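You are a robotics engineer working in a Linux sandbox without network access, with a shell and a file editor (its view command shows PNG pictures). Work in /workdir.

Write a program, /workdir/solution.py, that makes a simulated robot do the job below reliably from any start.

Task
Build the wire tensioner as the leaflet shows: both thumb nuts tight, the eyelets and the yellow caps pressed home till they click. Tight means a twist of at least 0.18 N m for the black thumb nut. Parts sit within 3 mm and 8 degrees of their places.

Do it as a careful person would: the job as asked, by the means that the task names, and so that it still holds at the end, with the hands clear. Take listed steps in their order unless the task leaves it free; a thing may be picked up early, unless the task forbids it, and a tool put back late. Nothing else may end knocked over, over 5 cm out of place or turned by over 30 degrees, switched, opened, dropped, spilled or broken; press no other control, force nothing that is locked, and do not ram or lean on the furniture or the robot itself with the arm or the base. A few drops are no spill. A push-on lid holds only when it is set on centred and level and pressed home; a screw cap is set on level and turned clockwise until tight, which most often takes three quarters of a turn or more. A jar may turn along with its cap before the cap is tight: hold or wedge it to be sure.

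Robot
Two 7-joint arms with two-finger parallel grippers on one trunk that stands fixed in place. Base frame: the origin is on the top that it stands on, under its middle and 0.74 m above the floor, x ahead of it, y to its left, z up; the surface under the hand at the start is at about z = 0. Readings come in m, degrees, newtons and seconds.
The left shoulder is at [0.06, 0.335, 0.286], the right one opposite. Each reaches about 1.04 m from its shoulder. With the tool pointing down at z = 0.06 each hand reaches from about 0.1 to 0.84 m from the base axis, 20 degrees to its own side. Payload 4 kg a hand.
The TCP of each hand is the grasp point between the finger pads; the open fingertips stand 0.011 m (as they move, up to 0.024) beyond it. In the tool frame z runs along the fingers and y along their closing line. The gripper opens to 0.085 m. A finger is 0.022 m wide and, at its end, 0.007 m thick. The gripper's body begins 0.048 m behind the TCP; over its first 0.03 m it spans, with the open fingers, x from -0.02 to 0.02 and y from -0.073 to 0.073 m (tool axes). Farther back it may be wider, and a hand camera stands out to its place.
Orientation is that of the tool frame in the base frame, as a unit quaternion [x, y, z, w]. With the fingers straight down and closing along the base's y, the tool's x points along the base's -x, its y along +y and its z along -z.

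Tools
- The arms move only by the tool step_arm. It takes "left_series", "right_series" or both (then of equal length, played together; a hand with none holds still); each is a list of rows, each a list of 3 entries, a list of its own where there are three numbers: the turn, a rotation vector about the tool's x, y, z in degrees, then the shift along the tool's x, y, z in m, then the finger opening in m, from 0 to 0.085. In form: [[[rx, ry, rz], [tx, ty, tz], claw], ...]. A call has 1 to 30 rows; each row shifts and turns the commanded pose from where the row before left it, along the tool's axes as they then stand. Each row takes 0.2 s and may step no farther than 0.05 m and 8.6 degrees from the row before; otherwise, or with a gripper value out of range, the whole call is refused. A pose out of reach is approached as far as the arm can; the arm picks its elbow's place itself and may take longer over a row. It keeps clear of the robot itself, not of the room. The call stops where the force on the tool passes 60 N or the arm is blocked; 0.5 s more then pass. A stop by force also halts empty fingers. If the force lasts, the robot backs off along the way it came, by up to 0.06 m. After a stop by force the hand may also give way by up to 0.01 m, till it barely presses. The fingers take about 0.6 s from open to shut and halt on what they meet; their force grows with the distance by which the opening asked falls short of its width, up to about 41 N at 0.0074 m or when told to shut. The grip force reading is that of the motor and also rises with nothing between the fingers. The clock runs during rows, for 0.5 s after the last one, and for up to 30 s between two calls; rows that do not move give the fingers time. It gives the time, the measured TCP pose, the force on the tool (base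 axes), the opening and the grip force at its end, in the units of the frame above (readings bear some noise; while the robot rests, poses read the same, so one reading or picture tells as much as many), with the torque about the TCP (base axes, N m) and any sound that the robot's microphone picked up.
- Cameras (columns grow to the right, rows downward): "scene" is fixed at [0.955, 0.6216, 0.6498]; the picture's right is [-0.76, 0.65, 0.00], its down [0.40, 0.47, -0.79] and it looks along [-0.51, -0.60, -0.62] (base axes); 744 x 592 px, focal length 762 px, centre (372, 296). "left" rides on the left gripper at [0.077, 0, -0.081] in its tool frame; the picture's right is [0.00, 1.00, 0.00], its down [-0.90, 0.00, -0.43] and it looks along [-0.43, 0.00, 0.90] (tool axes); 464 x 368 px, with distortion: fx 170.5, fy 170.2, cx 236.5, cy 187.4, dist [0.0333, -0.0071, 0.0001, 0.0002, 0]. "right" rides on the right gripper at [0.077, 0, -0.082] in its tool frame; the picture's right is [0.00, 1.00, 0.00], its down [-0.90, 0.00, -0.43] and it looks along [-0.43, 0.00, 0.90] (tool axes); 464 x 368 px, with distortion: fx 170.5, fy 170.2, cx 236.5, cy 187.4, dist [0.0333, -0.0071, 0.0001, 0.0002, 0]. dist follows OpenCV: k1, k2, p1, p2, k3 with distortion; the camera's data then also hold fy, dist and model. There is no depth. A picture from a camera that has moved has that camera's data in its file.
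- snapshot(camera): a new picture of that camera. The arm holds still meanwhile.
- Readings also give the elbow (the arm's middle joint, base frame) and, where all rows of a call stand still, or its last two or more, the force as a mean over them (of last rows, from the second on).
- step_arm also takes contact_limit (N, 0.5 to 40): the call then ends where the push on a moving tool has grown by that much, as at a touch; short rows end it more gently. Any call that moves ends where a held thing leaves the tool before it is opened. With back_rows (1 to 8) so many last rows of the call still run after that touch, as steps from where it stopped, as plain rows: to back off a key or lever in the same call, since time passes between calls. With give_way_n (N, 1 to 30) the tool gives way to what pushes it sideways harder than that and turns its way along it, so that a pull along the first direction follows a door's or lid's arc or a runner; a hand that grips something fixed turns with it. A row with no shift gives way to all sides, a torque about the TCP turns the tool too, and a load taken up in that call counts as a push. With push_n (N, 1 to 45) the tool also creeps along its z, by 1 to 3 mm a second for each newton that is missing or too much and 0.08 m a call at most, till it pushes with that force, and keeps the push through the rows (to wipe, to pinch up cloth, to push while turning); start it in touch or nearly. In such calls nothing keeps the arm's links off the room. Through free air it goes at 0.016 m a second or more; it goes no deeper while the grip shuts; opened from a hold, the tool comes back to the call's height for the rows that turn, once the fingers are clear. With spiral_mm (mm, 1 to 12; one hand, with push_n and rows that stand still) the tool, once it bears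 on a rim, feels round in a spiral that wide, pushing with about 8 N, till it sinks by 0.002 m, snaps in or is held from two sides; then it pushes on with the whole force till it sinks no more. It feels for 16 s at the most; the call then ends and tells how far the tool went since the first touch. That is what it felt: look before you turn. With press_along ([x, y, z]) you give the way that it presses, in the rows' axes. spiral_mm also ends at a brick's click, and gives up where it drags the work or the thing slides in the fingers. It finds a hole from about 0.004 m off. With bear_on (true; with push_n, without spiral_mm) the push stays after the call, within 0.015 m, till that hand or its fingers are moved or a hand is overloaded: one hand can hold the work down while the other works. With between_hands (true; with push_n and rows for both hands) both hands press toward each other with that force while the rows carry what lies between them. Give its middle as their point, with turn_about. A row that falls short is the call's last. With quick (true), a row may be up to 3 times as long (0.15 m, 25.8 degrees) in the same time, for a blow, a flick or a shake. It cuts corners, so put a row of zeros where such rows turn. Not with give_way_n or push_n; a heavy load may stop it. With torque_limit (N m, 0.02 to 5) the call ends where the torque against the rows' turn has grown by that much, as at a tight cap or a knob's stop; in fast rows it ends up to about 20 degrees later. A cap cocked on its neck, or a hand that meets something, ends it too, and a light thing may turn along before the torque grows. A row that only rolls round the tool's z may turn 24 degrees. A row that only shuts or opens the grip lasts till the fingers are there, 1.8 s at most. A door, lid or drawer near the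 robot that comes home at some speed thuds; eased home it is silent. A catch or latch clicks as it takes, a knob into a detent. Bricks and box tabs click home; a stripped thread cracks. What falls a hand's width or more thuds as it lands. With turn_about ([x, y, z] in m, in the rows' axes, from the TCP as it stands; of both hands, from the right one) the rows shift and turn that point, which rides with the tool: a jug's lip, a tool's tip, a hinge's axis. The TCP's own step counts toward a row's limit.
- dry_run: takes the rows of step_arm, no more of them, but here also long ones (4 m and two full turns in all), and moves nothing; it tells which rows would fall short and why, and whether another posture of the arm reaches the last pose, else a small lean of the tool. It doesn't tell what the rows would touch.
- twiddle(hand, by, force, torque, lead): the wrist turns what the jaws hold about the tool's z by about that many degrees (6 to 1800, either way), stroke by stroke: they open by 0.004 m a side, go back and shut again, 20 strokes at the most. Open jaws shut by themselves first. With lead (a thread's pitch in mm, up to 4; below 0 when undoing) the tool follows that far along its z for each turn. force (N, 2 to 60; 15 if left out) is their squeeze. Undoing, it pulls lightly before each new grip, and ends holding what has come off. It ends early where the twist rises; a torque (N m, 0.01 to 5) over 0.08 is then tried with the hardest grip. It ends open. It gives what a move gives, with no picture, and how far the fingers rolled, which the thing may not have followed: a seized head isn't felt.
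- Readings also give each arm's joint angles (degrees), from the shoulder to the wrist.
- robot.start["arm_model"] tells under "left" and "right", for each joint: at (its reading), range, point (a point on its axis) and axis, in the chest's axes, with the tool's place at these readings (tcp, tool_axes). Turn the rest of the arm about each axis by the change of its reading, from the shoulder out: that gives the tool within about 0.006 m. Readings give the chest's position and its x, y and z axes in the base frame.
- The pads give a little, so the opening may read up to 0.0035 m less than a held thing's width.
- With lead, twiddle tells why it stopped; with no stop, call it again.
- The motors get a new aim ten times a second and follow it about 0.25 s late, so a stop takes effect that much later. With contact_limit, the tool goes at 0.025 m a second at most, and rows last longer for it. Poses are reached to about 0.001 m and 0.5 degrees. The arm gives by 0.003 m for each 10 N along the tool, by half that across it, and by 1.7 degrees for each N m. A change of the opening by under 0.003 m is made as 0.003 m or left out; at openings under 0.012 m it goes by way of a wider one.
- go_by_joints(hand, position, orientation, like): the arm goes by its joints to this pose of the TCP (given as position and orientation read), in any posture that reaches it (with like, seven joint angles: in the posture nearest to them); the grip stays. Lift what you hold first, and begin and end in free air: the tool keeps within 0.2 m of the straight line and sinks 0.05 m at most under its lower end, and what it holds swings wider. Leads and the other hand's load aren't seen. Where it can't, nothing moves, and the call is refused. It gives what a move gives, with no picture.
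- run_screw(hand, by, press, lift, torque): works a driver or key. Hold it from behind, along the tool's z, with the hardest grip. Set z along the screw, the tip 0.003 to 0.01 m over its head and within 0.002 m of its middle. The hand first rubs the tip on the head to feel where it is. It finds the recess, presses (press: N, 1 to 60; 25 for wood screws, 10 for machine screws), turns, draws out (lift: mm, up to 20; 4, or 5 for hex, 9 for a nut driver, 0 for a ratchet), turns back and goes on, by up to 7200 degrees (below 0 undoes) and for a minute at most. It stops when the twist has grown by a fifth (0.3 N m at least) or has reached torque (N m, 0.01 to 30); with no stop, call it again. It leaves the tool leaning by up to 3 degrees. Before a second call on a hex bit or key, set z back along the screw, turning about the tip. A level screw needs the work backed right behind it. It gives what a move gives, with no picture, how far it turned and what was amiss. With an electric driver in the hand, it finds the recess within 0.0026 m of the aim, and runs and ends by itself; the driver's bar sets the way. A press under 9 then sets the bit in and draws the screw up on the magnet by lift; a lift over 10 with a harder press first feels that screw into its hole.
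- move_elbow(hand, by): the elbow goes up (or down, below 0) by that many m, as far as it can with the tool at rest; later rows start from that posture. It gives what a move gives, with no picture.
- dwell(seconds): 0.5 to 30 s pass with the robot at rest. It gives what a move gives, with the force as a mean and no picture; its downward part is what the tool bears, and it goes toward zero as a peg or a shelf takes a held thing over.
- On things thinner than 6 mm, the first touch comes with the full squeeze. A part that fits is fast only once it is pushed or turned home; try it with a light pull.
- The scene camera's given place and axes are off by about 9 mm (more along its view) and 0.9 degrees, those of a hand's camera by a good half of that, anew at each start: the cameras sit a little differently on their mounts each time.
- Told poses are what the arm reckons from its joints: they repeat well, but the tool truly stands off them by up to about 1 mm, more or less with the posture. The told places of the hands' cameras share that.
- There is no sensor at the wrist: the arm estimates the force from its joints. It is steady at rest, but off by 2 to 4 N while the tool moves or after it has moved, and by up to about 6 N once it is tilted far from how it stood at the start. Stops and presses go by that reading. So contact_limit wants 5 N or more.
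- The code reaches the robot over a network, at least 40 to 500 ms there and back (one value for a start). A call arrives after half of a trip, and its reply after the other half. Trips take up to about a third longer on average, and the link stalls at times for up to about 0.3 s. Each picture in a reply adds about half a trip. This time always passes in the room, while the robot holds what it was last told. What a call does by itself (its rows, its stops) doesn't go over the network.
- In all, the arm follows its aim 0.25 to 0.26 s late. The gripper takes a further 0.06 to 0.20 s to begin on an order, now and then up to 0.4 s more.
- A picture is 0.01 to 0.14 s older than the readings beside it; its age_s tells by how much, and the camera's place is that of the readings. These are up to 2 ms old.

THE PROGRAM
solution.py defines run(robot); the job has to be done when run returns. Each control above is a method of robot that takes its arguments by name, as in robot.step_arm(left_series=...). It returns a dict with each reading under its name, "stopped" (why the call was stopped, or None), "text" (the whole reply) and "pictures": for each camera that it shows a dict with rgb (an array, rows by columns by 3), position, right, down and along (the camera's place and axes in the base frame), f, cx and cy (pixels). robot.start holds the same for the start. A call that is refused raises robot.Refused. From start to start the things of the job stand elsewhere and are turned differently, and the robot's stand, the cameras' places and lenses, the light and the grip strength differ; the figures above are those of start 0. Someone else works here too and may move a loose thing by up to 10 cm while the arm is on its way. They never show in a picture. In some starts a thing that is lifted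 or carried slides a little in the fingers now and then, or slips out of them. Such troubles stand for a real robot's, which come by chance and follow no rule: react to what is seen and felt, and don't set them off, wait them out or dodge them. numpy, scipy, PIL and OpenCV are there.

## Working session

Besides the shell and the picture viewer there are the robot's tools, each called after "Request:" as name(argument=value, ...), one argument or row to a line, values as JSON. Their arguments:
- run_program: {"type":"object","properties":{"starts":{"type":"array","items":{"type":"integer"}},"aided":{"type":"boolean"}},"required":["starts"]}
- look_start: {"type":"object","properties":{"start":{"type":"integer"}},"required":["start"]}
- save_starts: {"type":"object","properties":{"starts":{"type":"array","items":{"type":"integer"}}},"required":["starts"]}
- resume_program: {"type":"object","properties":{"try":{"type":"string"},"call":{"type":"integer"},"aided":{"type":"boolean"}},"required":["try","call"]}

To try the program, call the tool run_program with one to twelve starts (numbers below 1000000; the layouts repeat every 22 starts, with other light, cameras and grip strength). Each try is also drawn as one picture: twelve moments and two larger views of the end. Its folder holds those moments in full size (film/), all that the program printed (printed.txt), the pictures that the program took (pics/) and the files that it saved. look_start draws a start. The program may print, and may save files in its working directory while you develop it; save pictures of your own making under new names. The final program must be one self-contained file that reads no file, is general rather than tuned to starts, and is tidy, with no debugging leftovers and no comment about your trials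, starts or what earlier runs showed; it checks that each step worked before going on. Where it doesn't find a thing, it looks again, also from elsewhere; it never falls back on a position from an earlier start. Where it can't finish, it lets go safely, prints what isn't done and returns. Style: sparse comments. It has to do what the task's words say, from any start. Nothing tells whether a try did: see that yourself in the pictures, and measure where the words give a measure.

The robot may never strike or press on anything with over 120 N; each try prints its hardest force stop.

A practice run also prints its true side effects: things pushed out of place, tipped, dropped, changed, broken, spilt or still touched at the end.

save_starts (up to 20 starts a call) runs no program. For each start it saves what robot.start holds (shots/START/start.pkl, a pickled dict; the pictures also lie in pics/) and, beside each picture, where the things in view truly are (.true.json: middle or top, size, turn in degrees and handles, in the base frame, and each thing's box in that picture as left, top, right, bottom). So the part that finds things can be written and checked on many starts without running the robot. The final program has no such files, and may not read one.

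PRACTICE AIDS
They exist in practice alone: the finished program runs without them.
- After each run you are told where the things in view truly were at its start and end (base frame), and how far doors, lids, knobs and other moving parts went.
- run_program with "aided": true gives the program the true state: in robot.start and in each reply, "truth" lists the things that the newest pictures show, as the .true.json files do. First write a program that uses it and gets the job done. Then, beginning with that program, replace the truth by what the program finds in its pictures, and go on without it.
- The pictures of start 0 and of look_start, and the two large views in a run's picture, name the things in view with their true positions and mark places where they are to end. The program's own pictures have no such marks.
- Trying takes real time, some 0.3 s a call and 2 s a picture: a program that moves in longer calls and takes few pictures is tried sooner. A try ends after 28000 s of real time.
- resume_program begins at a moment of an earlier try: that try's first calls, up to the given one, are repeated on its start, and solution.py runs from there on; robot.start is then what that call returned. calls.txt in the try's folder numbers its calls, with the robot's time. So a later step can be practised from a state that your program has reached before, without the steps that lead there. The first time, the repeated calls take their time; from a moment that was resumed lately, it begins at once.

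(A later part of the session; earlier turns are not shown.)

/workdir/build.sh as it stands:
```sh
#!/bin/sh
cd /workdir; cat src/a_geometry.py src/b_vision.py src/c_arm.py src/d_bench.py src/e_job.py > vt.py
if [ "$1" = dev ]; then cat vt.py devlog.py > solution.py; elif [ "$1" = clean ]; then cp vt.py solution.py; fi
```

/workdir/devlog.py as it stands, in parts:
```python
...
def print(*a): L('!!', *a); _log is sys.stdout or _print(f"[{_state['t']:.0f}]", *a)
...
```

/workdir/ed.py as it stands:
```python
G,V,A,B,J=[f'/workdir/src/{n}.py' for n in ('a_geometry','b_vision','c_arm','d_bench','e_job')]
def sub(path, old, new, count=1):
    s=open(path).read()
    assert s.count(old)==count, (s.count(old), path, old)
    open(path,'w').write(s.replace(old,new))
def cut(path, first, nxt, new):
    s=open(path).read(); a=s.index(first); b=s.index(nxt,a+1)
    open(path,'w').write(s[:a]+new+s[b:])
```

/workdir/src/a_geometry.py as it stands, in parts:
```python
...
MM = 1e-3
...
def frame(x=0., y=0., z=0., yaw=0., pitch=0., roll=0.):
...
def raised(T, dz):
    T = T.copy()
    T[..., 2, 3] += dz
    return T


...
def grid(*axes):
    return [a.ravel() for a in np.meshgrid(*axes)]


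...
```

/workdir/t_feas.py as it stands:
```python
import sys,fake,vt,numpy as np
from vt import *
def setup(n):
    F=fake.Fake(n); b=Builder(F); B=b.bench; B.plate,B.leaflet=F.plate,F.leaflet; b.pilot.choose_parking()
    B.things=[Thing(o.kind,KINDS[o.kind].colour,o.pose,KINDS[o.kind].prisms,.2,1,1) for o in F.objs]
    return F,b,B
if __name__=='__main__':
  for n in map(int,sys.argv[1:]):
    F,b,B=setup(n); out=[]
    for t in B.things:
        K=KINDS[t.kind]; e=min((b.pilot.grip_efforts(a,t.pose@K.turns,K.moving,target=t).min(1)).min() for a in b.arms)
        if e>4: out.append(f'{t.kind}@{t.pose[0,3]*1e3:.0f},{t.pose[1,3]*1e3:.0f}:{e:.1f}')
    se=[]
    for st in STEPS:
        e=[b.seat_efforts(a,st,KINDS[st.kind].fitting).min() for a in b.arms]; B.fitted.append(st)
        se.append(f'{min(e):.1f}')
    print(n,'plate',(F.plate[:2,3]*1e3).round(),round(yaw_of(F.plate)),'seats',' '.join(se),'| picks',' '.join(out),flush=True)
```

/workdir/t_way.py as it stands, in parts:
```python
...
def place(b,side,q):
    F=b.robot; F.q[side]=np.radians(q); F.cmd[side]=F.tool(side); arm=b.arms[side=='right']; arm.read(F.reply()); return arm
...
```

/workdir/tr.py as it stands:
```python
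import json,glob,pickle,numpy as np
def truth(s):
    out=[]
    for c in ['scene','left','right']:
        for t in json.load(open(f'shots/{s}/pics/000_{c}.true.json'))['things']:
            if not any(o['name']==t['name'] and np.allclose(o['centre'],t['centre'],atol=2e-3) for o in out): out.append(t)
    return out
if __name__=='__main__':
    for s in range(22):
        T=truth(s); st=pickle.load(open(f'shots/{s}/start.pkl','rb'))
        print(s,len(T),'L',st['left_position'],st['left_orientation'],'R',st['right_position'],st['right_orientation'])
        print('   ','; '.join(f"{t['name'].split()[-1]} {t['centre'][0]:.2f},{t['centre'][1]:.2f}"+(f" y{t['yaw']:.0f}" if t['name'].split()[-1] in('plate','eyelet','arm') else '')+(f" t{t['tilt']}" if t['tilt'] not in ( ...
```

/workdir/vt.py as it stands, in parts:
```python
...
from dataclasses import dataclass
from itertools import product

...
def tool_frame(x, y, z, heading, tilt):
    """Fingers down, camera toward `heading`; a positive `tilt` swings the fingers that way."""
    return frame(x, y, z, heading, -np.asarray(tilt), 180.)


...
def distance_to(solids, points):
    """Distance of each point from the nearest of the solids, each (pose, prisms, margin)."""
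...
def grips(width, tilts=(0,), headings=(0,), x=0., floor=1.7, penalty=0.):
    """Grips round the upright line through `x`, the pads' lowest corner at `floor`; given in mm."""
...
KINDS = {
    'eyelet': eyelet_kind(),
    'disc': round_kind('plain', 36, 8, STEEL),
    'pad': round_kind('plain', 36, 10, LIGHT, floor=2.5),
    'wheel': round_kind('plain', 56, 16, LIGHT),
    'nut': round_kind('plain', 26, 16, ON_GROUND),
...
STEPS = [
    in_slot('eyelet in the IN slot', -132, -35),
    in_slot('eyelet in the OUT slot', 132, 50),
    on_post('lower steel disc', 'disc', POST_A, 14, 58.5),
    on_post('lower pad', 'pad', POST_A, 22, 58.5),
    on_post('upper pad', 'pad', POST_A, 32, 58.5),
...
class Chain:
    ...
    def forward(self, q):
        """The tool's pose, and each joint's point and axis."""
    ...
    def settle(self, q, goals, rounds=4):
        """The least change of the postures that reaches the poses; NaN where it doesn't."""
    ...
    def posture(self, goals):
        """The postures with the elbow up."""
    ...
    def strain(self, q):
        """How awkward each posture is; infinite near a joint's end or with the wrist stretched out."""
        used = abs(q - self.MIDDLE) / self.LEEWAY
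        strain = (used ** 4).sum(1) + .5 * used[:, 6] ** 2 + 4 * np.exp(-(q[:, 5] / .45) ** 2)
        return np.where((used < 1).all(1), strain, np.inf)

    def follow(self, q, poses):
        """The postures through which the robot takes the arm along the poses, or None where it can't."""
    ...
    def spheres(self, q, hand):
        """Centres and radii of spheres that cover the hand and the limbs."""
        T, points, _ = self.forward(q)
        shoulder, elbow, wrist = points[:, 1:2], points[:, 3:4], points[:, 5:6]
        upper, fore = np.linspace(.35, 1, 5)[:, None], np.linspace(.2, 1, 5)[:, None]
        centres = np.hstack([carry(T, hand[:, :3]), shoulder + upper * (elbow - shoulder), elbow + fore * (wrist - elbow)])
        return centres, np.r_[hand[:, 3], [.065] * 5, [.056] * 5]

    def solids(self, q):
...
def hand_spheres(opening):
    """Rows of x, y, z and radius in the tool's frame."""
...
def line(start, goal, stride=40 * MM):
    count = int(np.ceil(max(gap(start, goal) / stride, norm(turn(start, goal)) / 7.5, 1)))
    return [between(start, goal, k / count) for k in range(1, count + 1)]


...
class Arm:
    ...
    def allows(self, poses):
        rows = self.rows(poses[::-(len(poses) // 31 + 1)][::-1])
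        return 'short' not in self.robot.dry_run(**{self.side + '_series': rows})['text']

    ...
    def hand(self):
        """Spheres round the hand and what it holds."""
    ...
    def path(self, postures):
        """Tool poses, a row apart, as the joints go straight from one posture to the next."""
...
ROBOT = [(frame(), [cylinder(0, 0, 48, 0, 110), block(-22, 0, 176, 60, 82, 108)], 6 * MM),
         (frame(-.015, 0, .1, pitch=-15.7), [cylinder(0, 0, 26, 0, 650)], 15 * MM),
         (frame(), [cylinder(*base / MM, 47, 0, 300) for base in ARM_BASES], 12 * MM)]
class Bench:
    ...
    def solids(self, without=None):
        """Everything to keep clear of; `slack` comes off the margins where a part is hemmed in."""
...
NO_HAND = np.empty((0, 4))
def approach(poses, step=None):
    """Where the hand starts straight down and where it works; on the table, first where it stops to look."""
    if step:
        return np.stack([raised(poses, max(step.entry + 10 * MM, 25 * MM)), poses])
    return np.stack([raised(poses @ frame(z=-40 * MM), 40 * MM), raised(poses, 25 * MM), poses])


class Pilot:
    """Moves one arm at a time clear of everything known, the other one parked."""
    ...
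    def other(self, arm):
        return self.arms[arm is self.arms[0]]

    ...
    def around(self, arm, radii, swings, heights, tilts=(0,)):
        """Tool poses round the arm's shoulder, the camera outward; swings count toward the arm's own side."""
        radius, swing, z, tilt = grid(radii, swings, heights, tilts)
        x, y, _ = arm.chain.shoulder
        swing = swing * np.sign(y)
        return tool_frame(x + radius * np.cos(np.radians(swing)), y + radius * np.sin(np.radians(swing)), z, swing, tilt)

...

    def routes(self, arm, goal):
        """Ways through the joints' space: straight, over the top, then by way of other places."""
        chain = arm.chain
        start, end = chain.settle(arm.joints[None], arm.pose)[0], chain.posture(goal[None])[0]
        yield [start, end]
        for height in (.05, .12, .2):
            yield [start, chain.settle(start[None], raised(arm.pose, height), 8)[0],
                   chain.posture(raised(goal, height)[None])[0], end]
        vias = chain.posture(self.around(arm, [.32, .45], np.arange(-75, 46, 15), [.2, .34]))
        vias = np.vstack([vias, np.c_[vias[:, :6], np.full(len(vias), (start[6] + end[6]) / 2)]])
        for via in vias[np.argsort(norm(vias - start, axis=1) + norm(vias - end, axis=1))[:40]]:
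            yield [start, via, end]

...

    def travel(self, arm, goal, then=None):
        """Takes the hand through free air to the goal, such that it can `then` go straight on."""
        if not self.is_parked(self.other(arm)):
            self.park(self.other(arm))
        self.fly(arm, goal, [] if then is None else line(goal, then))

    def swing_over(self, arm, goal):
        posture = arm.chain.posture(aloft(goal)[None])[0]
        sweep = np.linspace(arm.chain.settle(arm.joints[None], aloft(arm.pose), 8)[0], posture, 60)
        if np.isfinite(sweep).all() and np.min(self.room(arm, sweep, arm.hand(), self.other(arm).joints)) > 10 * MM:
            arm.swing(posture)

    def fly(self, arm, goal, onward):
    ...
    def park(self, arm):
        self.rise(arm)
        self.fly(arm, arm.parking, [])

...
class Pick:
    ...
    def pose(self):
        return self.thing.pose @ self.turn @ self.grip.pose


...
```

```bash
cd /workdir; cat > p.py <<'EOF'
from ed import *
cut(J, "    def routes(self", "    def travel(self", '''    def is_clear(self, arm, sweeps):
        """Whether each run of postures keeps its distance, or at least as much as its ends have."""
        room = np.min(self.room(arm, sweeps.reshape(-1, 7), arm.hand(), self.other(arm).joints), axis=0)
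        room = room.reshape(sweeps.shape[:-1])
        return room.min(-1) > np.minimum(room[..., 0], room[..., -1].clip(0, 15 * MM)) - 3 * MM

    def stopovers(self, arm, posture, others):
        """The posture, and those of the others that lie in open air and straight on from it."""
        others = others[np.isfinite(arm.chain.strain(others))]
        others = others[np.min(self.room(arm, others, arm.hand(), self.other(arm).joints), axis=0) > 15 * MM]
        return np.vstack([posture, others[self.is_clear(arm, np.linspace(posture, others, 14, axis=1))]])

    def routes(self, arm, goal):
        """Ways through the joints' space: straight, over the top, then by way of other places."""
        chain = arm.chain
        start, end = chain.settle(arm.joints[None], arm.pose)[0], chain.posture(goal[None])[0]
        if not np.isfinite([start, end]).all():
            return
        yield [start, end]
        for height in (.05, .12, .2):
            yield [start, chain.settle(start[None], raised(arm.pose, height), 8)[0],
                   chain.posture(raised(goal, height)[None])[0], end]
        open_air = chain.posture(self.around(arm, [.32, .45], np.arange(-75, 46, 15), [.2, .34]))
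        open_air = np.vstack([open_air, np.c_[open_air[:, :6], np.full(len(open_air), (start[6] + end[6]) / 2)]])
        shifts = frame(*grid([-.15, -.07, 0, .07, .15], [-.15, -.07, 0, .07, .15], [.03, .12]))
        exits = self.stopovers(arm, start, np.vstack([open_air, chain.settle(start + 0 * shifts[:, :1, 0], shifts @ arm.pose, 8)]))
        entries = self.stopovers(arm, end, np.vstack([open_air, chain.posture(shifts @ goal)]))
        routes = np.array([(start, a, b, end) for a, b in product(exits, entries)])
        lengths = norm(np.diff(routes, axis=1), axis=2).sum(1) + np.random.default_rng(0).random(len(routes))
        routes = routes[np.argsort(lengths)[:400]]
        yield from routes[self.is_clear(arm, np.linspace(routes[:, 1], routes[:, 2], 14, axis=1))][:50]

    def clear_route(self, arm, goal, onward):
        others, refusals = self.other(arm).joints, 0
        for route in self.routes(arm, goal):
            poses = arm.path(route) if np.isfinite(route).all() else None
            trail = arm.chain.follow(arm.joints, poses + onward) if poses else None
            if trail is None or onward and self.room(arm, trail[len(poses):], NO_HAND, others)[0].min() < -10 * MM:
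                continue
            trail = np.vstack([arm.joints, trail[:len(poses)]])
            if self.is_clear(arm, np.linspace(trail[:-1], trail[1:], 5, axis=1).reshape(-1, 7)):
                if arm.allows(poses + onward):
                    return poses
                refusals += 1
                if refusals == 4:
                    break
        return None

''')
sub(J, "if np.isfinite(sweep).all() and np.min(self.room(arm, sweep, arm.hand(), self.other(arm).joints)) > 10 * MM:", "if np.isfinite(sweep).all() and self.is_clear(arm, sweep):")
EOF
python p.py; ./build.sh; LOG=1 timeout 200 python fake.py 15 > l15.txt 2>&1;  awk '/STEP thumb nut over the wheel/,/STEP dancer/' l15.txt | grep -E "STEP|pick|flew|!!|BEAR|aside" | cut -c1-170 | head -24; tail -3 l15.txt | cut -c1-300
```

```text
[291 606s] STEP thumb nut over the wheel real 34
[291 606s]   pick right nut (-35.0,315.0,0.0 y0.0) (-36,313,27 h-120 t-15) aside e6.5 s0.62 w0.19
[291 606s] !! no clear way for the right arm
[291 606s] STEP thumb nut over the wheel real 35
[291 606s]   pick right nut (-35.0,315.0,0.0 y0.0) (-36,313,27 h-120 t-15) aside e9.5 s0.62 w0.19
[291 606s] !! no clear way for the right arm
[291 606s] STEP thumb nut over the wheel real 36
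[291 606s]   pick right nut (-35.0,315.0,0.0 y0.0) (-36,313,27 h-120 t-15) aside e12.5 s0.62 w0.19
[291 606s] !! no clear way for the right arm
[291 606s] STEP thumb nut over the wheel real 37
[291 606s]   pick right nut (-35.0,315.0,0.0 y0.0) (-36,313,27 h-120 t-15) aside e15.5 s0.62 w0.19
[291 606s] !! no clear way for the right arm
[291 606s] STEP thumb nut over the wheel real 38
[291 606s]   pick right nut (-35.0,315.0,0.0 y0.0) (-36,313,27 h-120 t-15) aside e18.5 s0.62 w0.19
[291 606s] !! no clear way for the right arm
[291 606s] STEP thumb nut over the wheel real 39
[291 606s]   pick right nut (-35.0,315.0,0.0 y0.0) (-36,313,27 h-120 t-15) aside e21.5 s0.62 w0.19
[291 606s] !! no clear way for the right arm
[291 606s] STEP thumb nut over the wheel real 40
[291 606s]   pick right nut (-35.0,315.0,0.0 y0.0) (-36,313,27 h-120 t-15) aside e24.5 s0.62 w0.19
[291 606s] !! no clear way for the right arm
[291 606s] STEP thumb nut over the wheel real 41
[291 606s]   pick right nut (-35.0,315.0,0.0 y0.0) (-36,313,27 h-120 t-15) aside e27.5 s0.62 w0.19
[291 606s] !! no clear way for the right arm
[292 611s]   flew right (276,-586,250 h-50 t0) [0, 11, 59, 111, -10, 64, 13]
[292 611s] !! not done: thumb nut over the wheel, dancer arm, pulley on the plate, pulley on the dancer arm, cap over the plate pulley, cap on the pivot, cap on the dancer arm
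   RESULT 15 FAILED t 611 calls 292 pics 60 cpu 51 []
```

```bash
cd /workdir; cat > t_15.py <<'EOF'
import sys,fake,vt,numpy as np
from vt import *
from t_feas import setup
from t_way import park,place
np.set_printoptions(linewidth=220,suppress=True)
F,b,B=setup(15); t=[t for t in B.things if t.kind=='nut' and t.pose[0,3]<0][0]; K=KINDS['nut']; park(b,'left')
for a in b.arms:
  o=b.pilot.other(a); oq=o.chain.posture(o.parking[None])[0]
  names=['foot','mast','bases','ohand','oupper','ofore']; S=ROBOT+o.chain.solids(oq); res=[]
  for g in grips(26,(-30,-15,0,15,25,35,45,55,65)):
    for h in range(0,360,15):
        st=approach(frame(*t.pose[:3,3],h)@g.pose); q=a.chain.posture(st)
        if not np.isfinite(q).all() or (abs(q)>a.chain.limits[1]-.06).any(): continue
        c,r=a.chain.spheres(q,hand_spheres(g.opening)); d=np.array([(distance_to([s],c)-r).min(0) for s in S]); i,j=np.unravel_index(d.argmin(),d.shape)
        res.append((round(d.min()*1e3),round(np.degrees(np.arcsin(g.pose[2,0]))),h,names[i],j,round(a.chain.strain(q).max(),1),np.degrees(q[2]).round().astype(int).tolist()))
  print(a.side,len(r))
  for x in sorted(res,reverse=True)[:14]: print(x)
print(np.degrees(a.chain.limits[1]))
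EOF
python t_15.py | sed 's/np.float64//g; s/np.int64//g'
```

```text
Traceback (most recent call last):
  File "/workdir/t_15.py", line 16, in <module>
    print(a.side,len(r))
                     ^
NameError: name 'r' is not defined
```

```bash
cd /workdir; sed -i 's/print(a.side,len(r))/print(a.side,len(res))/' t_15.py; python t_15.py | sed 's/np.float64//g; s/np.int64//g'
```

```text
left 0
right 135
(4, -15, 240, 'bases', (23), (1.3), [103, 55, 0, 74, 16, 41, 126])
(-2, -15, 225, 'mast', (40), (0.9), [105, 57, 0, 69, 18, 47, 109])
(-3, 35, 90, 'bases', (10), (inf), [101, 50, -1, 102, 130, 10, -139])
(-6, -30, 270, 'bases', (25), (inf), [101, 50, 1, 97, 53, 6, 118])
(-7, -15, 255, 'bases', (26), (2.0), [101, 54, 0, 77, 11, 36, 145])
(-8, 25, 75, 'oupper', (32), (2.7), [104, 51, 0, 89, 34, 21, -59])
(-11, -15, 210, 'mast', (40), (0.6), [105, 60, 0, 64, 18, 54, 94])
(-12, 25, 90, 'oupper', (13), (3.9), [100, 50, 0, 92, 18, 14, -27])
(-13, -30, 255, 'mast', (43), (3.8), [106, 51, 1, 94, 58, 17, 96])
(-17, 35, 105, 'bases', (11), (inf), [96, 50, 0, 102, -140, 9, 148])
(-17, -15, 195, 'mast', (40), (0.5), [106, 63, 0, 57, 17, 62, 81])
(-18, 25, 60, 'mast', (42), (1.5), [107, 53, 0, 84, 37, 31, -77])
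(-19, 15, 60, 'oupper', (13), (0.7), [103, 55, 0, 74, 16, 41, -54])
(-19, -15, 180, 'mast', (39), (0.5), [105, 66, 0, 49, 15, 70, 69])
[175. 126. 175. 145. 175. 117. 175.]
```

```bash
cd /workdir; cat > t_15b.py <<'EOF'
import sys,fake,vt,numpy as np,time
from vt import *
from t_feas import setup
from t_way import park,place,why
np.set_printoptions(linewidth=250,suppress=True)
F,b,B=setup(15); t=[t for t in B.things if t.kind=='nut' and t.pose[0,3]<0][0]; K=KINDS['nut']; place(b,'left',[-14,8,42,111,-6,63,8]); arm=place(b,'right',[77,23,8,111,-4,46,5]); arm.claw=arm.opening=.039
B.fitted=STEPS[:8]; B.things=[t]
st=approach(frame(*t.pose[:3,3],240)@K.moving[1].pose)
so=Pilot.stopovers
def f(s,a,p,o): r=so(s,a,p,o); print('stopovers',len(r)); return r
Pilot.stopovers=f
t0=time.time(); R=list(b.pilot.routes(arm,st[0])); print(len(R),time.time()-t0)
o=b.pilot.other(arm); names=['foot','mast','bases','ohand','oupper','ofore']; S=ROBOT+o.chain.solids(o.joints)
for route in R[4:20]:
    poses=arm.path(route); tr=arm.chain.follow(arm.joints,poses)
    if tr is None: print('follow'); continue
    c,r=arm.chain.spheres(tr,arm.hand()); d=np.array([(distance_to([s],c)-r) for s in S]); i,k,j=np.unravel_index(d.argmin(),d.shape)
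    print((arm.chain.forward(np.array(route[1:3]))[0][:,:3,3]*1e3).round().tolist(),round(d.min()*1e3),names[i],k,len(tr),j,np.degrees(tr[k]).round())
EOF
python t_15b.py
```

```text
stopovers 104
stopovers 1
4 0.36451172828674316
```

```bash
cd /workdir; cat >> t_15b.py <<'EOF'
for z in (0,.03,.12,.2):
  print('z',z)
  for y in (.04,0,-.04,-.07,-.11,-.15,-.2):
    out=[]
    for x in (-.07,-.03,0,.03,.07,.11,.15):
        q=arm.chain.posture((frame(x,y,z)@st[0])[None]); c,r=arm.chain.spheres(q,arm.hand()); d=np.array([(distance_to([s],c)-r)[0] for s in S]); i,j=np.unravel_index(d.argmin(),d.shape)
        out.append(f'{d.min()*1e3:4.0f}{names[i][:2]}{j:<2d}')
    print(f'{y:5.2f}',' '.join(out))
EOF
python t_15b.py
```

```text
stopovers 104
stopovers 1
4 0.3614957332611084
z 0
 0.04  -25ma40   -1ma40   -7ba26  -32ba25  -67ou33  -85ba30  -79ou33
 0.00  -28ma41   -4ma41   13ou33  -15ba29  -51ba29  -59ba29  -59ba12
-0.04  -34ma42  -13ma42    5ma42    6ba29  -17ba29  -22ba29  -19ba12
-0.07  -47ma42  -21ma42   -1ma42   20ma43   11ou29    8ba29   11ba12
-0.11  -55ma43  -36ma43  -17ma43    5ma43   34ma32   38ba36   38ba36
-0.15  -80ma43  -48ma43  -33ma44  -13ma44   -6ma32   11ma32   39ma32
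-0.20  -82ma44  -77ma44  -58ma45  -49ma27  -52ma32  -18ma32   20ma32
z 0.03
 0.04  -20ma40    3ma41   -7ba26  -33ou30  -65ba23  -91ou33  -81ou33
 0.00  -25ma41    0ma41   -3ou29  -29ou29  -51ba29  -59ba29  -59ba12
-0.04  -33ma42  -10ma42    9ma42  -10ou29  -30ou29  -32ou29  -19ba12
-0.07  -43ma42  -16ma42    4ma43   13ou29   -3ou29   -3ou29    8ou12
-0.11  -56ma43  -33ma43  -12ma43   10ma43   35ma32   36ou29   40ba36
-0.15  -72ma43  -47ma44  -29ma44   -7ma44   -4ma32   16ma32   42ba36
-0.20  -90ma44  -68ma44  -58ma27  -47ma32  -46ma32  -10ma32   28ma32
z 0.12
 0.04  -14ma41    9ou25  -19ou25  -46ou25  -68ou25  -92ou30  -86ou33
 0.00  -12ma41   10ma42   -5ou23  -26ou23  -57ou29  -71ou29  -69ou12
-0.04  -25ma42    1ma42   21ma42   -1ou29  -25ou29  -31ou29  -29ou12
-0.07  -27ma43   -6ma43   13ma43   21ou29    3ou29   -2ou29    0ou11
-0.11  -47ma43  -18ma43    5ma43   26ma44   41ou29   38ou29   40ou11
-0.15  -59ma44  -36ma44  -13ma44   -7ma32    7ma32   34ma32   48ba36
-0.20  -74ma44  -57ma27  -46ma27  -56ma32  -23ma32   14ma32   52ba36
z 0.2
 0.04  -12ma40   14ma41   -8ou23  -37ou23  -72ou23  -85ou29  -87ou30
 0.00   -5ma42   17ma42    7ou23  -19ou14  -46ou29  -69ou29  -66ou11
-0.04  -15ma42   12ma42   30ou14   10ou29  -17ou29  -29ou29  -27ou9 
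-0.07  -20ma43    5ma43   25ma43   31ou29   10ou29    1ou29    3ou9 
-0.11  -32ma43   -2ma43   19ma44   37ma32   46ba36   41ou29   42ou9 
-0.15  -49ma44  -20ma44   -7ma32   -1ma32   21ma32   51ba36   51ba36
-0.20  -62ma45  -51ma27  -57ma32  -39ma32   -2ma32   36ma32   54ba36
```

```bash
cd /workdir; cat > p.py <<'EOF'
from ed import *
cut(J, "    def is_clear(self", "    def travel(self", '''    def clearance(self, arm, sweeps):
        """The least room along each run of postures."""
        room = np.min(self.room(arm, sweeps.reshape(-1, 7), arm.hand(), self.other(arm).joints), axis=0)
        return room.reshape(sweeps.shape[:-1]).min(-1)

    def detours(self, arm, start, end, need):
        """Grows a tree of clear steps from either end; gives the ways on which the two meet."""
        def nearest(postures, branches):
            tips = np.array([branch[-1] for branch in branches])
            index = norm(postures[:, None] - tips, axis=2).argmin(1)
            clear = self.clearance(arm, np.linspace(postures, tips[index], 16, axis=1)) > need
            return [branches[i] + [posture] for i, posture in zip(index[clear], postures[clear])], np.flatnonzero(clear)

        chain, random = arm.chain, np.random.default_rng(len(self.shunned))
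        open_air = chain.posture(self.around(arm, [.32, .45], np.arange(-75, 46, 15), [.2, .34]))
        lowest = chain.forward(np.array([start, end]))[0][:, 2, 3].min()
        trees = [[start]], [[end]]
        for growing, other in [trees, trees[::-1]] * 10:
            open_air[:, 6] = random.uniform(*sorted([start[6], end[6]]), len(open_air))
            nearby = [growing[i][-1] for i in random.integers(len(growing), size=70)]
            aims = np.vstack([open_air[::2], nearby + random.normal(0, (.07, .1, 0, .14, .1, .14, .2), (70, 7))])
            aims = aims[np.isfinite(chain.strain(aims)) & (chain.forward(aims)[0][:, 2, 3] > lowest)]
            grown = nearest(aims, growing)[0]
            if grown:
                growing += grown
                ways = [grown[i] + rest[-2::-1] for rest, i in zip(*nearest(np.array([way[-1] for way in grown]), other))]
                for way in sorted(ways, key=lambda way: norm(np.diff(way, axis=0), axis=1).sum())[:6]:
                    yield way if growing is trees[0] else way[::-1]

    def clear_route(self, arm, goal, onward):
        """Tries ways through the joints' space: straight, over the top, then round about."""
        chain, others, refusals = arm.chain, self.other(arm).joints, 0
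        start, end = chain.settle(arm.joints[None], arm.pose)[0], chain.posture(goal[None])[0]
        if not np.isfinite([start, end]).all():
            return None
        need = min(self.clearance(arm, start[None]), np.clip(self.clearance(arm, end[None]), 0, 15 * MM)) - 3 * MM
        plain = [[start, end]] + [[start, chain.settle(start[None], raised(arm.pose, height), 8)[0],
                                   chain.posture(raised(goal, height)[None])[0], end] for height in (.05, .12, .2)]
        for route in concatenated(plain, self.detours(arm, start, end, need)):
            poses = arm.path(route) if np.isfinite(route).all() else None
            trail = chain.follow(arm.joints, poses + onward) if poses else None
            if trail is None or onward and self.room(arm, trail[len(poses):], NO_HAND, others)[0].min() < -10 * MM:
                continue
            trail = np.vstack([arm.joints, trail[:len(poses)]])
            if self.clearance(arm, np.linspace(trail[:-1], trail[1:], 5).reshape(-1, 7)) > min(need, max(need - 5 * MM, 0)):
                if arm.allows(poses + onward):
                    return poses
                refusals += 1
                if refusals == 4:
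                    break
        return None

''')
sub(J, "if np.isfinite(sweep).all() and self.is_clear(arm, sweep):", "if np.isfinite(sweep).all() and self.clearance(arm, sweep) > 10 * MM:")
sub(G, "from itertools import product", "from itertools import chain as concatenated, product")
EOF
python p.py; ./build.sh; cat > t_15b.py <<'EOF'
import sys,fake,vt,numpy as np,time
from vt import *
from t_feas import setup
from t_way import park,place
np.set_printoptions(linewidth=250,suppress=True)
for k in range(5):
    F,b,B=setup(15); t=[t for t in B.things if t.kind=='nut' and t.pose[0,3]<0][0]; K=KINDS['nut']; place(b,'left',[-14,8,42,111,-6,63,8]); arm=place(b,'right',[77,23,8,111,-4,46,5]); arm.claw=arm.opening=F.open['right']=.039
    B.fitted=STEPS[:8]; B.things=[t]; b.pilot.shunned=[('x',frame())]*k
    st=approach(frame(*t.pose[:3,3],240)@K.moving[1].pose)
    for g,on in ((st[0],[]),(st[1],line(st[1],st[2])),(tool_frame(.3,0,.1,30,0),[])):
        t0=time.time()
        try: b.pilot.fly(arm,g,on); print('ok',round(time.time()-t0,1),round(F.t),np.degrees(arm.joints).round(),end=' | ')
        except Retry as e: print(e,round(time.time()-t0,1)); break
    print(F.bad)
EOF
python t_15b.py
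```

```text
ok 0.5 10 [ 93.  50. -21.  72.  34.  53. 115.] | ok 0.0 11 [ 94.  55. -19.  73.  36.  48. 113.] | ok 0.4 19 [ 67.  30.  19. 111. -15.  41. -10.] | []
ok 0.5 7 [ 95.  50. -19.  73.  32.  53. 116.] | ok 0.0 8 [ 95.  55. -17.  73.  34.  47. 115.] | ok 0.4 19 [ 70.  30.  23. 112. -17.  41.  -7.] | []
ok 0.5 8 [ 93.  50. -23.  72.  36.  54. 114.] | ok 0.0 9 [ 93.  55. -21.  73.  38.  49. 112.] | ok 0.3 17 [ 72.  31.  25. 112. -19.  42.  -5.] | []
ok 0.4 9 [ 92.  50. -23.  72.  36.  54. 114.] | ok 0.0 10 [ 93.  55. -21.  73.  38.  49. 112.] | ok 0.4 19 [ 68.  30.  20. 112. -15.  41.  -9.] | []
ok 0.4 9 [ 93.  50. -22.  72.  35.  54. 114.] | ok 0.0 10 [ 93.  55. -21.  73.  37.  48. 112.] | ok 0.4 19 [ 70.  30.  23. 112. -17.  41.  -7.] | []
```

```bash
cd /workdir && wc -l src/*.py && cat build.sh fk.sh && cat src/a_geometry.py
```

```text
  287 src/a_geometry.py
  282 src/b_vision.py
  284 src/c_arm.py
  115 src/d_bench.py
  625 src/e_job.py
 1593 total
#!/bin/sh
cd /workdir; cat src/a_geometry.py src/b_vision.py src/c_arm.py src/d_bench.py src/e_job.py > vt.py
if [ "$1" = dev ]; then cat vt.py devlog.py > solution.py; elif [ "$1" = clean ]; then cp vt.py solution.py; fi
#!/bin/bash
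# usage: fk.sh starts...
cd /workdir; a=(); b=(); i=0; for n in "$@"; do if ((i++%2)); then b+=($n); else a+=($n); fi; done
python fake.py "${a[@]}" > f0.txt 2>&1 & python fake.py "${b[@]}" > f1.txt 2>&1; wait
cat f0.txt f1.txt | grep -v "^==\|is built" | cut -c1-150 | uniq -c | awk '{$1=($1>1?"x"$1:"")}1' | awk '{printf "%s;", $0; if ($1=="RESULT") print ""}'
"""Builds the wire tensioner: finds the plate and the parts with the cameras and fits them in the leaflet's order."""
from collections import Counter
from contextlib import suppress
from dataclasses import dataclass
from itertools import chain as concatenated, product

import cv2
import numpy as np
from numpy.linalg import inv, norm
from scipy.spatial import Delaunay
from scipy.spatial.transform import Rotation

MM = 1e-3
cv2.setNumThreads(1)


class Retry(Exception):
    """An attempt went wrong in a way that a fresh one may mend."""


# ---------------------------------------------------------------- frames and solids

def frame(x=0., y=0., z=0., yaw=0., pitch=0., roll=0.):
    x, y, z, yaw, pitch, roll = np.broadcast_arrays(x, y, z, yaw, pitch, roll)
    angles = np.stack([yaw, pitch, roll], -1).reshape(-1, 3)
    T = np.tile(np.eye(4), x.shape + (1, 1))
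    T[..., :3, :3] = Rotation.from_euler('ZYX', angles, degrees=True).as_matrix().reshape(x.shape + (3, 3))
    T[..., :3, 3] = np.stack([x, y, z], -1)
    return T


def frame_from(position, axes):
    T = frame(*position)
    T[:3, :3] = Rotation.from_matrix(np.transpose(axes)).as_matrix()
    return T


def tool_frame(x, y, z, heading, tilt):
    """Fingers down, camera toward `heading`; a positive `tilt` swings the fingers that way."""
    return frame(x, y, z, heading, -np.asarray(tilt), 180.)


def nudge(twist):
    T = np.eye(4)
    T[:3, :3], T[:3, 3] = cv2.Rodrigues(np.asarray(twist[3:], float))[0], twist[:3]
    return T


def raised(T, dz):
    T = T.copy()
    T[..., 2, 3] += dz
    return T


def carry(T, points):
    return points @ np.swapaxes(T[..., :3, :3], -1, -2) + T[..., None, :3, 3]


def turn(A, B):
    """Rotation vector from A to B in A's axes, in degrees."""
    return Rotation.from_matrix(np.swapaxes(A[..., :3, :3], -1, -2) @ B[..., :3, :3]).as_rotvec(degrees=True)


def gap(A, B):
    return norm(A[..., :3, 3] - B[..., :3, 3], axis=-1)


def between(A, B, share):
    return A @ nudge(np.r_[(inv(A) @ B)[:3, 3], np.radians(turn(A, B))] * share)


def yaw_of(T):
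    return np.degrees(np.arctan2(T[..., 1, 0], T[..., 0, 0]))


def grid(*axes):
    return [a.ravel() for a in np.meshgrid(*axes)]


def block(x, y, length, width, bottom, top):
    """Prisms are (x, y, half length, half width, corner radius, bottom, top); given in mm."""
    return np.array([x, y, length / 2, width / 2, 0, bottom, top]) * MM


def cylinder(x, y, radius, bottom, top):
    return np.array([x, y, 0, 0, radius, bottom, top]) * MM


def distance(prism, points):
    x, y, half_length, half_width, radius, bottom, top = prism.astype(points.dtype)
    a, b = abs(points[..., 0] - x) - half_length, abs(points[..., 1] - y) - half_width
    side = np.sqrt(np.maximum(a, 0) ** 2 + np.maximum(b, 0) ** 2) + np.minimum(np.maximum(a, b), 0) - radius
    end = np.maximum(bottom - points[..., 2], points[..., 2] - top)
    return np.sqrt(np.maximum(side, 0) ** 2 + np.maximum(end, 0) ** 2) + np.minimum(np.maximum(side, end), 0)


def distance_to(solids, points):
    """Distance of each point from the nearest of the solids, each (pose, prisms, margin)."""
    flat = points.reshape(-1, 3).astype(np.float32)
    nearest = np.ones(len(flat), np.float32)
    for pose, prisms, margin in solids:
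        local = np.asfortranarray(carry(inv(pose).astype(np.float32), flat))
        for prism in prisms:
            nearest = np.minimum(nearest, distance(prism, local) - np.float32(margin))
    return nearest.reshape(points.shape[:-1])


def rim(prism, tone, count=32):
    """Samples of a prism's top edge: point, outward normal, height of the side, colour step inward."""
    x, y, half_length, half_width, radius, bottom, top = prism
    if radius:
        angle = np.arange(count) * 2 * np.pi / count
        normals = np.c_[np.cos(angle), np.sin(angle)]
        points = radius * normals
    else:
        points, normals = [], []
        for normal in np.array([(1, 0), (0, 1), (-1, 0), (0, -1)]):
            half = np.array([half_length, half_width])
            along = normal[::-1] * half
            n = max(2, round(count * norm(along) / half.sum() / 2))
            points += [normal * half + along * t for t in np.linspace(-1, 1, n + 2)[1:-1]]
            normals += [normal] * n
    ones = np.ones((len(points), 1))
    return np.c_[np.add(points, (x, y)), top * ones, normals, 0 * ones, (top - bottom) * ones, ones * tone]


def ring(x, y, radius, height, tone, count=32):
    return rim(cylinder(x, y, radius, height, height), tone, count)


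def silhouette(prisms, tone, count=32):
    edges = []
    for prism in prisms:
        edge = rim(prism, tone, count)
        beside = edge[:, :3] + (edge[:, 3:6] - (0, 0, 1)) * .3 * MM
        edges.append(edge[np.all([distance(other, beside) > 0 for other in prisms], axis=0)])
    return np.vstack(edges)


# ---------------------------------------------------------------- grips

def tip_length(opening):
    """How far the fingertips stand beyond the TCP."""
    return np.sqrt(.057 ** 2 - (opening / 2 - .006) ** 2) - .033


@dataclass
class Grip:
    """The tool's pose in a part's frame, and the width between the fingers there."""
    pose: np.ndarray
    width: float
    penalty: float

    @property
    def opening(self):
        return self.width + 13 * MM


def grips(width, tilts=(0,), headings=(0,), x=0., floor=1.7, penalty=0.):
    """Grips round the upright line through `x`, the pads' lowest corner at `floor`; given in mm."""
    found = []
    for heading, tilt in zip(*grid(headings, tilts)):
        sine, cosine = np.sin(np.radians(tilt)), np.cos(np.radians(tilt))
        tips = frame(x * MM, yaw=heading) @ tool_frame(13 * MM * sine * cosine, 0, (floor + 11 * abs(sine)) * MM, 0, tilt)
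        found.append(Grip(tips @ frame(z=-tip_length(width * MM)), width * MM, penalty + (tilt / 50) ** 2))
    return found


# ---------------------------------------------------------------- the parts (mm), each lying on z = 0

ON_GROUND, LIGHT, STEEL, DARK = (1, -.7, -.3), (1, 0, 0), (1, -.4, -.2), (-.7, -.3, 0)
BLUE_ON_GREEN, WHITE_ON_BLUE, WHITE_ON_RED = (0, -1, 1), (.6, .4, 0), (0, .5, .5)
TILTS = (-30, -15, 0, 15, 25, 35, 45, 55)


@dataclass
class Kind:
    """`turns` leave the part looking the same; it is fitted in a `fitting` grip and may be moved in a `moving` one."""
    colour: str
    length: float
    width: float
    prisms: list
    outline: np.ndarray
    turns: np.ndarray
    fitting: list
    moving: list

    @property
    def height(self):
        return self.prisms[0][6]

    @property
    def is_round(self):
        return self.length == self.width


def round_kind(colour, diameter, height, tone, floor=1.7):
    moving = grips(diameter, TILTS, floor=floor) + grips(diameter, headings=(0, 180), x=6.5, floor=floor, penalty=1.)
    return Kind(colour, diameter, diameter, [cylinder(0, 0, diameter / 2, 0, height)],
                ring(0, 0, diameter / 2, height, tone), frame(yaw=np.arange(0, 360, 15)),
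                grips(diameter, floor=floor), moving)


def eyelet_kind():
    prisms = [block(-4, 0, 32, 22, .5, 12.5), block(16, 0, 8, 11, 4, 9)]
    outline = np.vstack([silhouette(prisms[:1], ON_GROUND), silhouette(prisms, ON_GROUND, 10)[-6:],
                         ring(-10, 0, 7, 13, WHITE_ON_RED, 16)])
    # The fingers point toward the tongue, so that a quarter turn brings it down with the hand still above the plate.
    fitting = (grips(22, (45, 50, 55, 58), x=-4, penalty=-1.) + grips(22, (-30, -35, -40), [180], x=-6))
    moving = (grips(22, TILTS, (0, 180), x=-4) + grips(40, TILTS, (90, 270), penalty=.5)
              + grips(22, (0, 15), (0, 180), x=-4, floor=9, penalty=2.5))
    return Kind('red', 32, 22, prisms, outline, frame(z=np.array([0, 13 * MM]), roll=[0, 180]), fitting, moving)


def lever_kind():
    body = [block(1, 0, 85, 16, 0, 8), cylinder(-41.5, 0, 10, 0, 10), cylinder(LEVER_PIN, 0, 8, 0, 11)]
    outline = np.vstack([silhouette(body, ON_GROUND, 28), ring(-41.5, 0, 3.5, 10, DARK, 12),
                         ring(-11.5, 0, 3.2, 8, DARK, 12)])
    moving = [grip for x in (-17, 0, 20) for grip in grips(16, TILTS, (0, 180), x=x, penalty=abs(x) / 100)]
    moving += grips(6, TILTS, range(0, 360, 30), x=LEVER_PIN, floor=13.5, penalty=2.)
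    return Kind('orange', 103, 16, body + [cylinder(LEVER_PIN, 0, 3, 0, 32)], outline, frame()[None],
                grips(16, headings=(0, 180), x=-18), moving)


LEVER_PIN = 43.5
KINDS = {
    'eyelet': eyelet_kind(),
    'disc': round_kind('plain', 36, 8, STEEL),
    'pad': round_kind('plain', 36, 10, LIGHT, floor=2.5),
    'wheel': round_kind('plain', 56, 16, LIGHT),
    'nut': round_kind('plain', 26, 16, ON_GROUND),
    'lever': lever_kind(),
    'pulley': round_kind('pink', 32, 12, LIGHT),
    'cap': round_kind('yellow', 16, 14, LIGHT),
}
LOOKALIKE, CLICKING = ('disc', 'pad'), ('eyelet', 'cap')

PLATE_TOP = 12 * MM
POST_A, POST_B, POST_C, PIVOT, STOP_PIN = (-75, -35), (-12, 30), (30, -42), (62, 45), (79.2, 20.4)
PLATE = [block(0, 0, 300, 150, 0, 12), cylinder(*POST_A, 3, 0, 58.5), cylinder(*POST_B, 5, 0, 38.5),
         cylinder(*POST_C, 3, 0, 34), cylinder(*PIVOT, 3, 0, 30), cylinder(*STOP_PIN, 2.5, 0, 20)]
LABELS = [block(-95, 58, 85, 14.3, 12, 12), block(-132, -60, 16.3, 10.6, 12, 12), block(108, 66, 22.6, 10.6, 12, 12)]
PLATE_OUTLINE = np.vstack([rim(PLATE[0], BLUE_ON_GREEN, 120)]
                          + [rim(label, WHITE_ON_BLUE, n) for label, n in zip(LABELS, (36, 12, 12))])

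LEAFLET_WIDTH, LEAFLET_DEPTH, LEAFLET_FACE, LEAFLET_SLOPE = 420, 193, 323, 55


@dataclass(eq=False)
class Step:
    """`seat` is the part's final pose on the plate or the lever; it meets its post `entry` above that
    and comes to rest `rest` above it, before it is pressed or screwed home."""
    name: str
    kind: str
    seat: np.ndarray
    entry: float
    rest: float = 0.
    on_lever: bool = False


def on_post(name, kind, post, bottom, tip, rest=0., on_lever=False):
    return Step(name, kind, frame(post[0] * MM, post[1] * MM, bottom * MM), (tip - bottom) * MM, rest * MM, on_lever)


def in_slot(name, x, y):
    return Step(name, 'eyelet', frame((x - 6.5) * MM, y * MM, 23 * MM, pitch=90), 9 * MM, 4 * MM)


LEVER_SEAT = frame(PIVOT[0] * MM, PIVOT[1] * MM, PLATE_TOP, -55) @ frame(41.5 * MM)
STEPS = [
    in_slot('eyelet in the IN slot', -132, -35),
    in_slot('eyelet in the OUT slot', 132, 50),
    on_post('lower steel disc', 'disc', POST_A, 14, 58.5),
    on_post('lower pad', 'pad', POST_A, 22, 58.5),
    on_post('upper pad', 'pad', POST_A, 32, 58.5),
    on_post('upper steel disc', 'disc', POST_A, 42, 58.5),
    on_post('tension wheel', 'wheel', POST_B, 14, 38.5),
    on_post('thumb nut over the discs', 'nut', POST_A, 50, 58.5, 6),
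    on_post('thumb nut over the wheel', 'nut', POST_B, 30, 38.5, 6),
    Step('dancer arm', 'lever', LEVER_SEAT, 18 * MM),
    on_post('pulley on the plate', 'pulley', POST_C, 14, 34),
    on_post('pulley on the dancer arm', 'pulley', (LEVER_PIN, 0), 11, 32, on_lever=True),
    on_post('cap over the plate pulley', 'cap', POST_C, 26, 34, 1.6),
    on_post('cap on the pivot', 'cap', PIVOT, 22, 30, 1.6),
    on_post('cap on the dancer arm', 'cap', (LEVER_PIN, 0), 23, 32, 1.6, on_lever=True),
]
```

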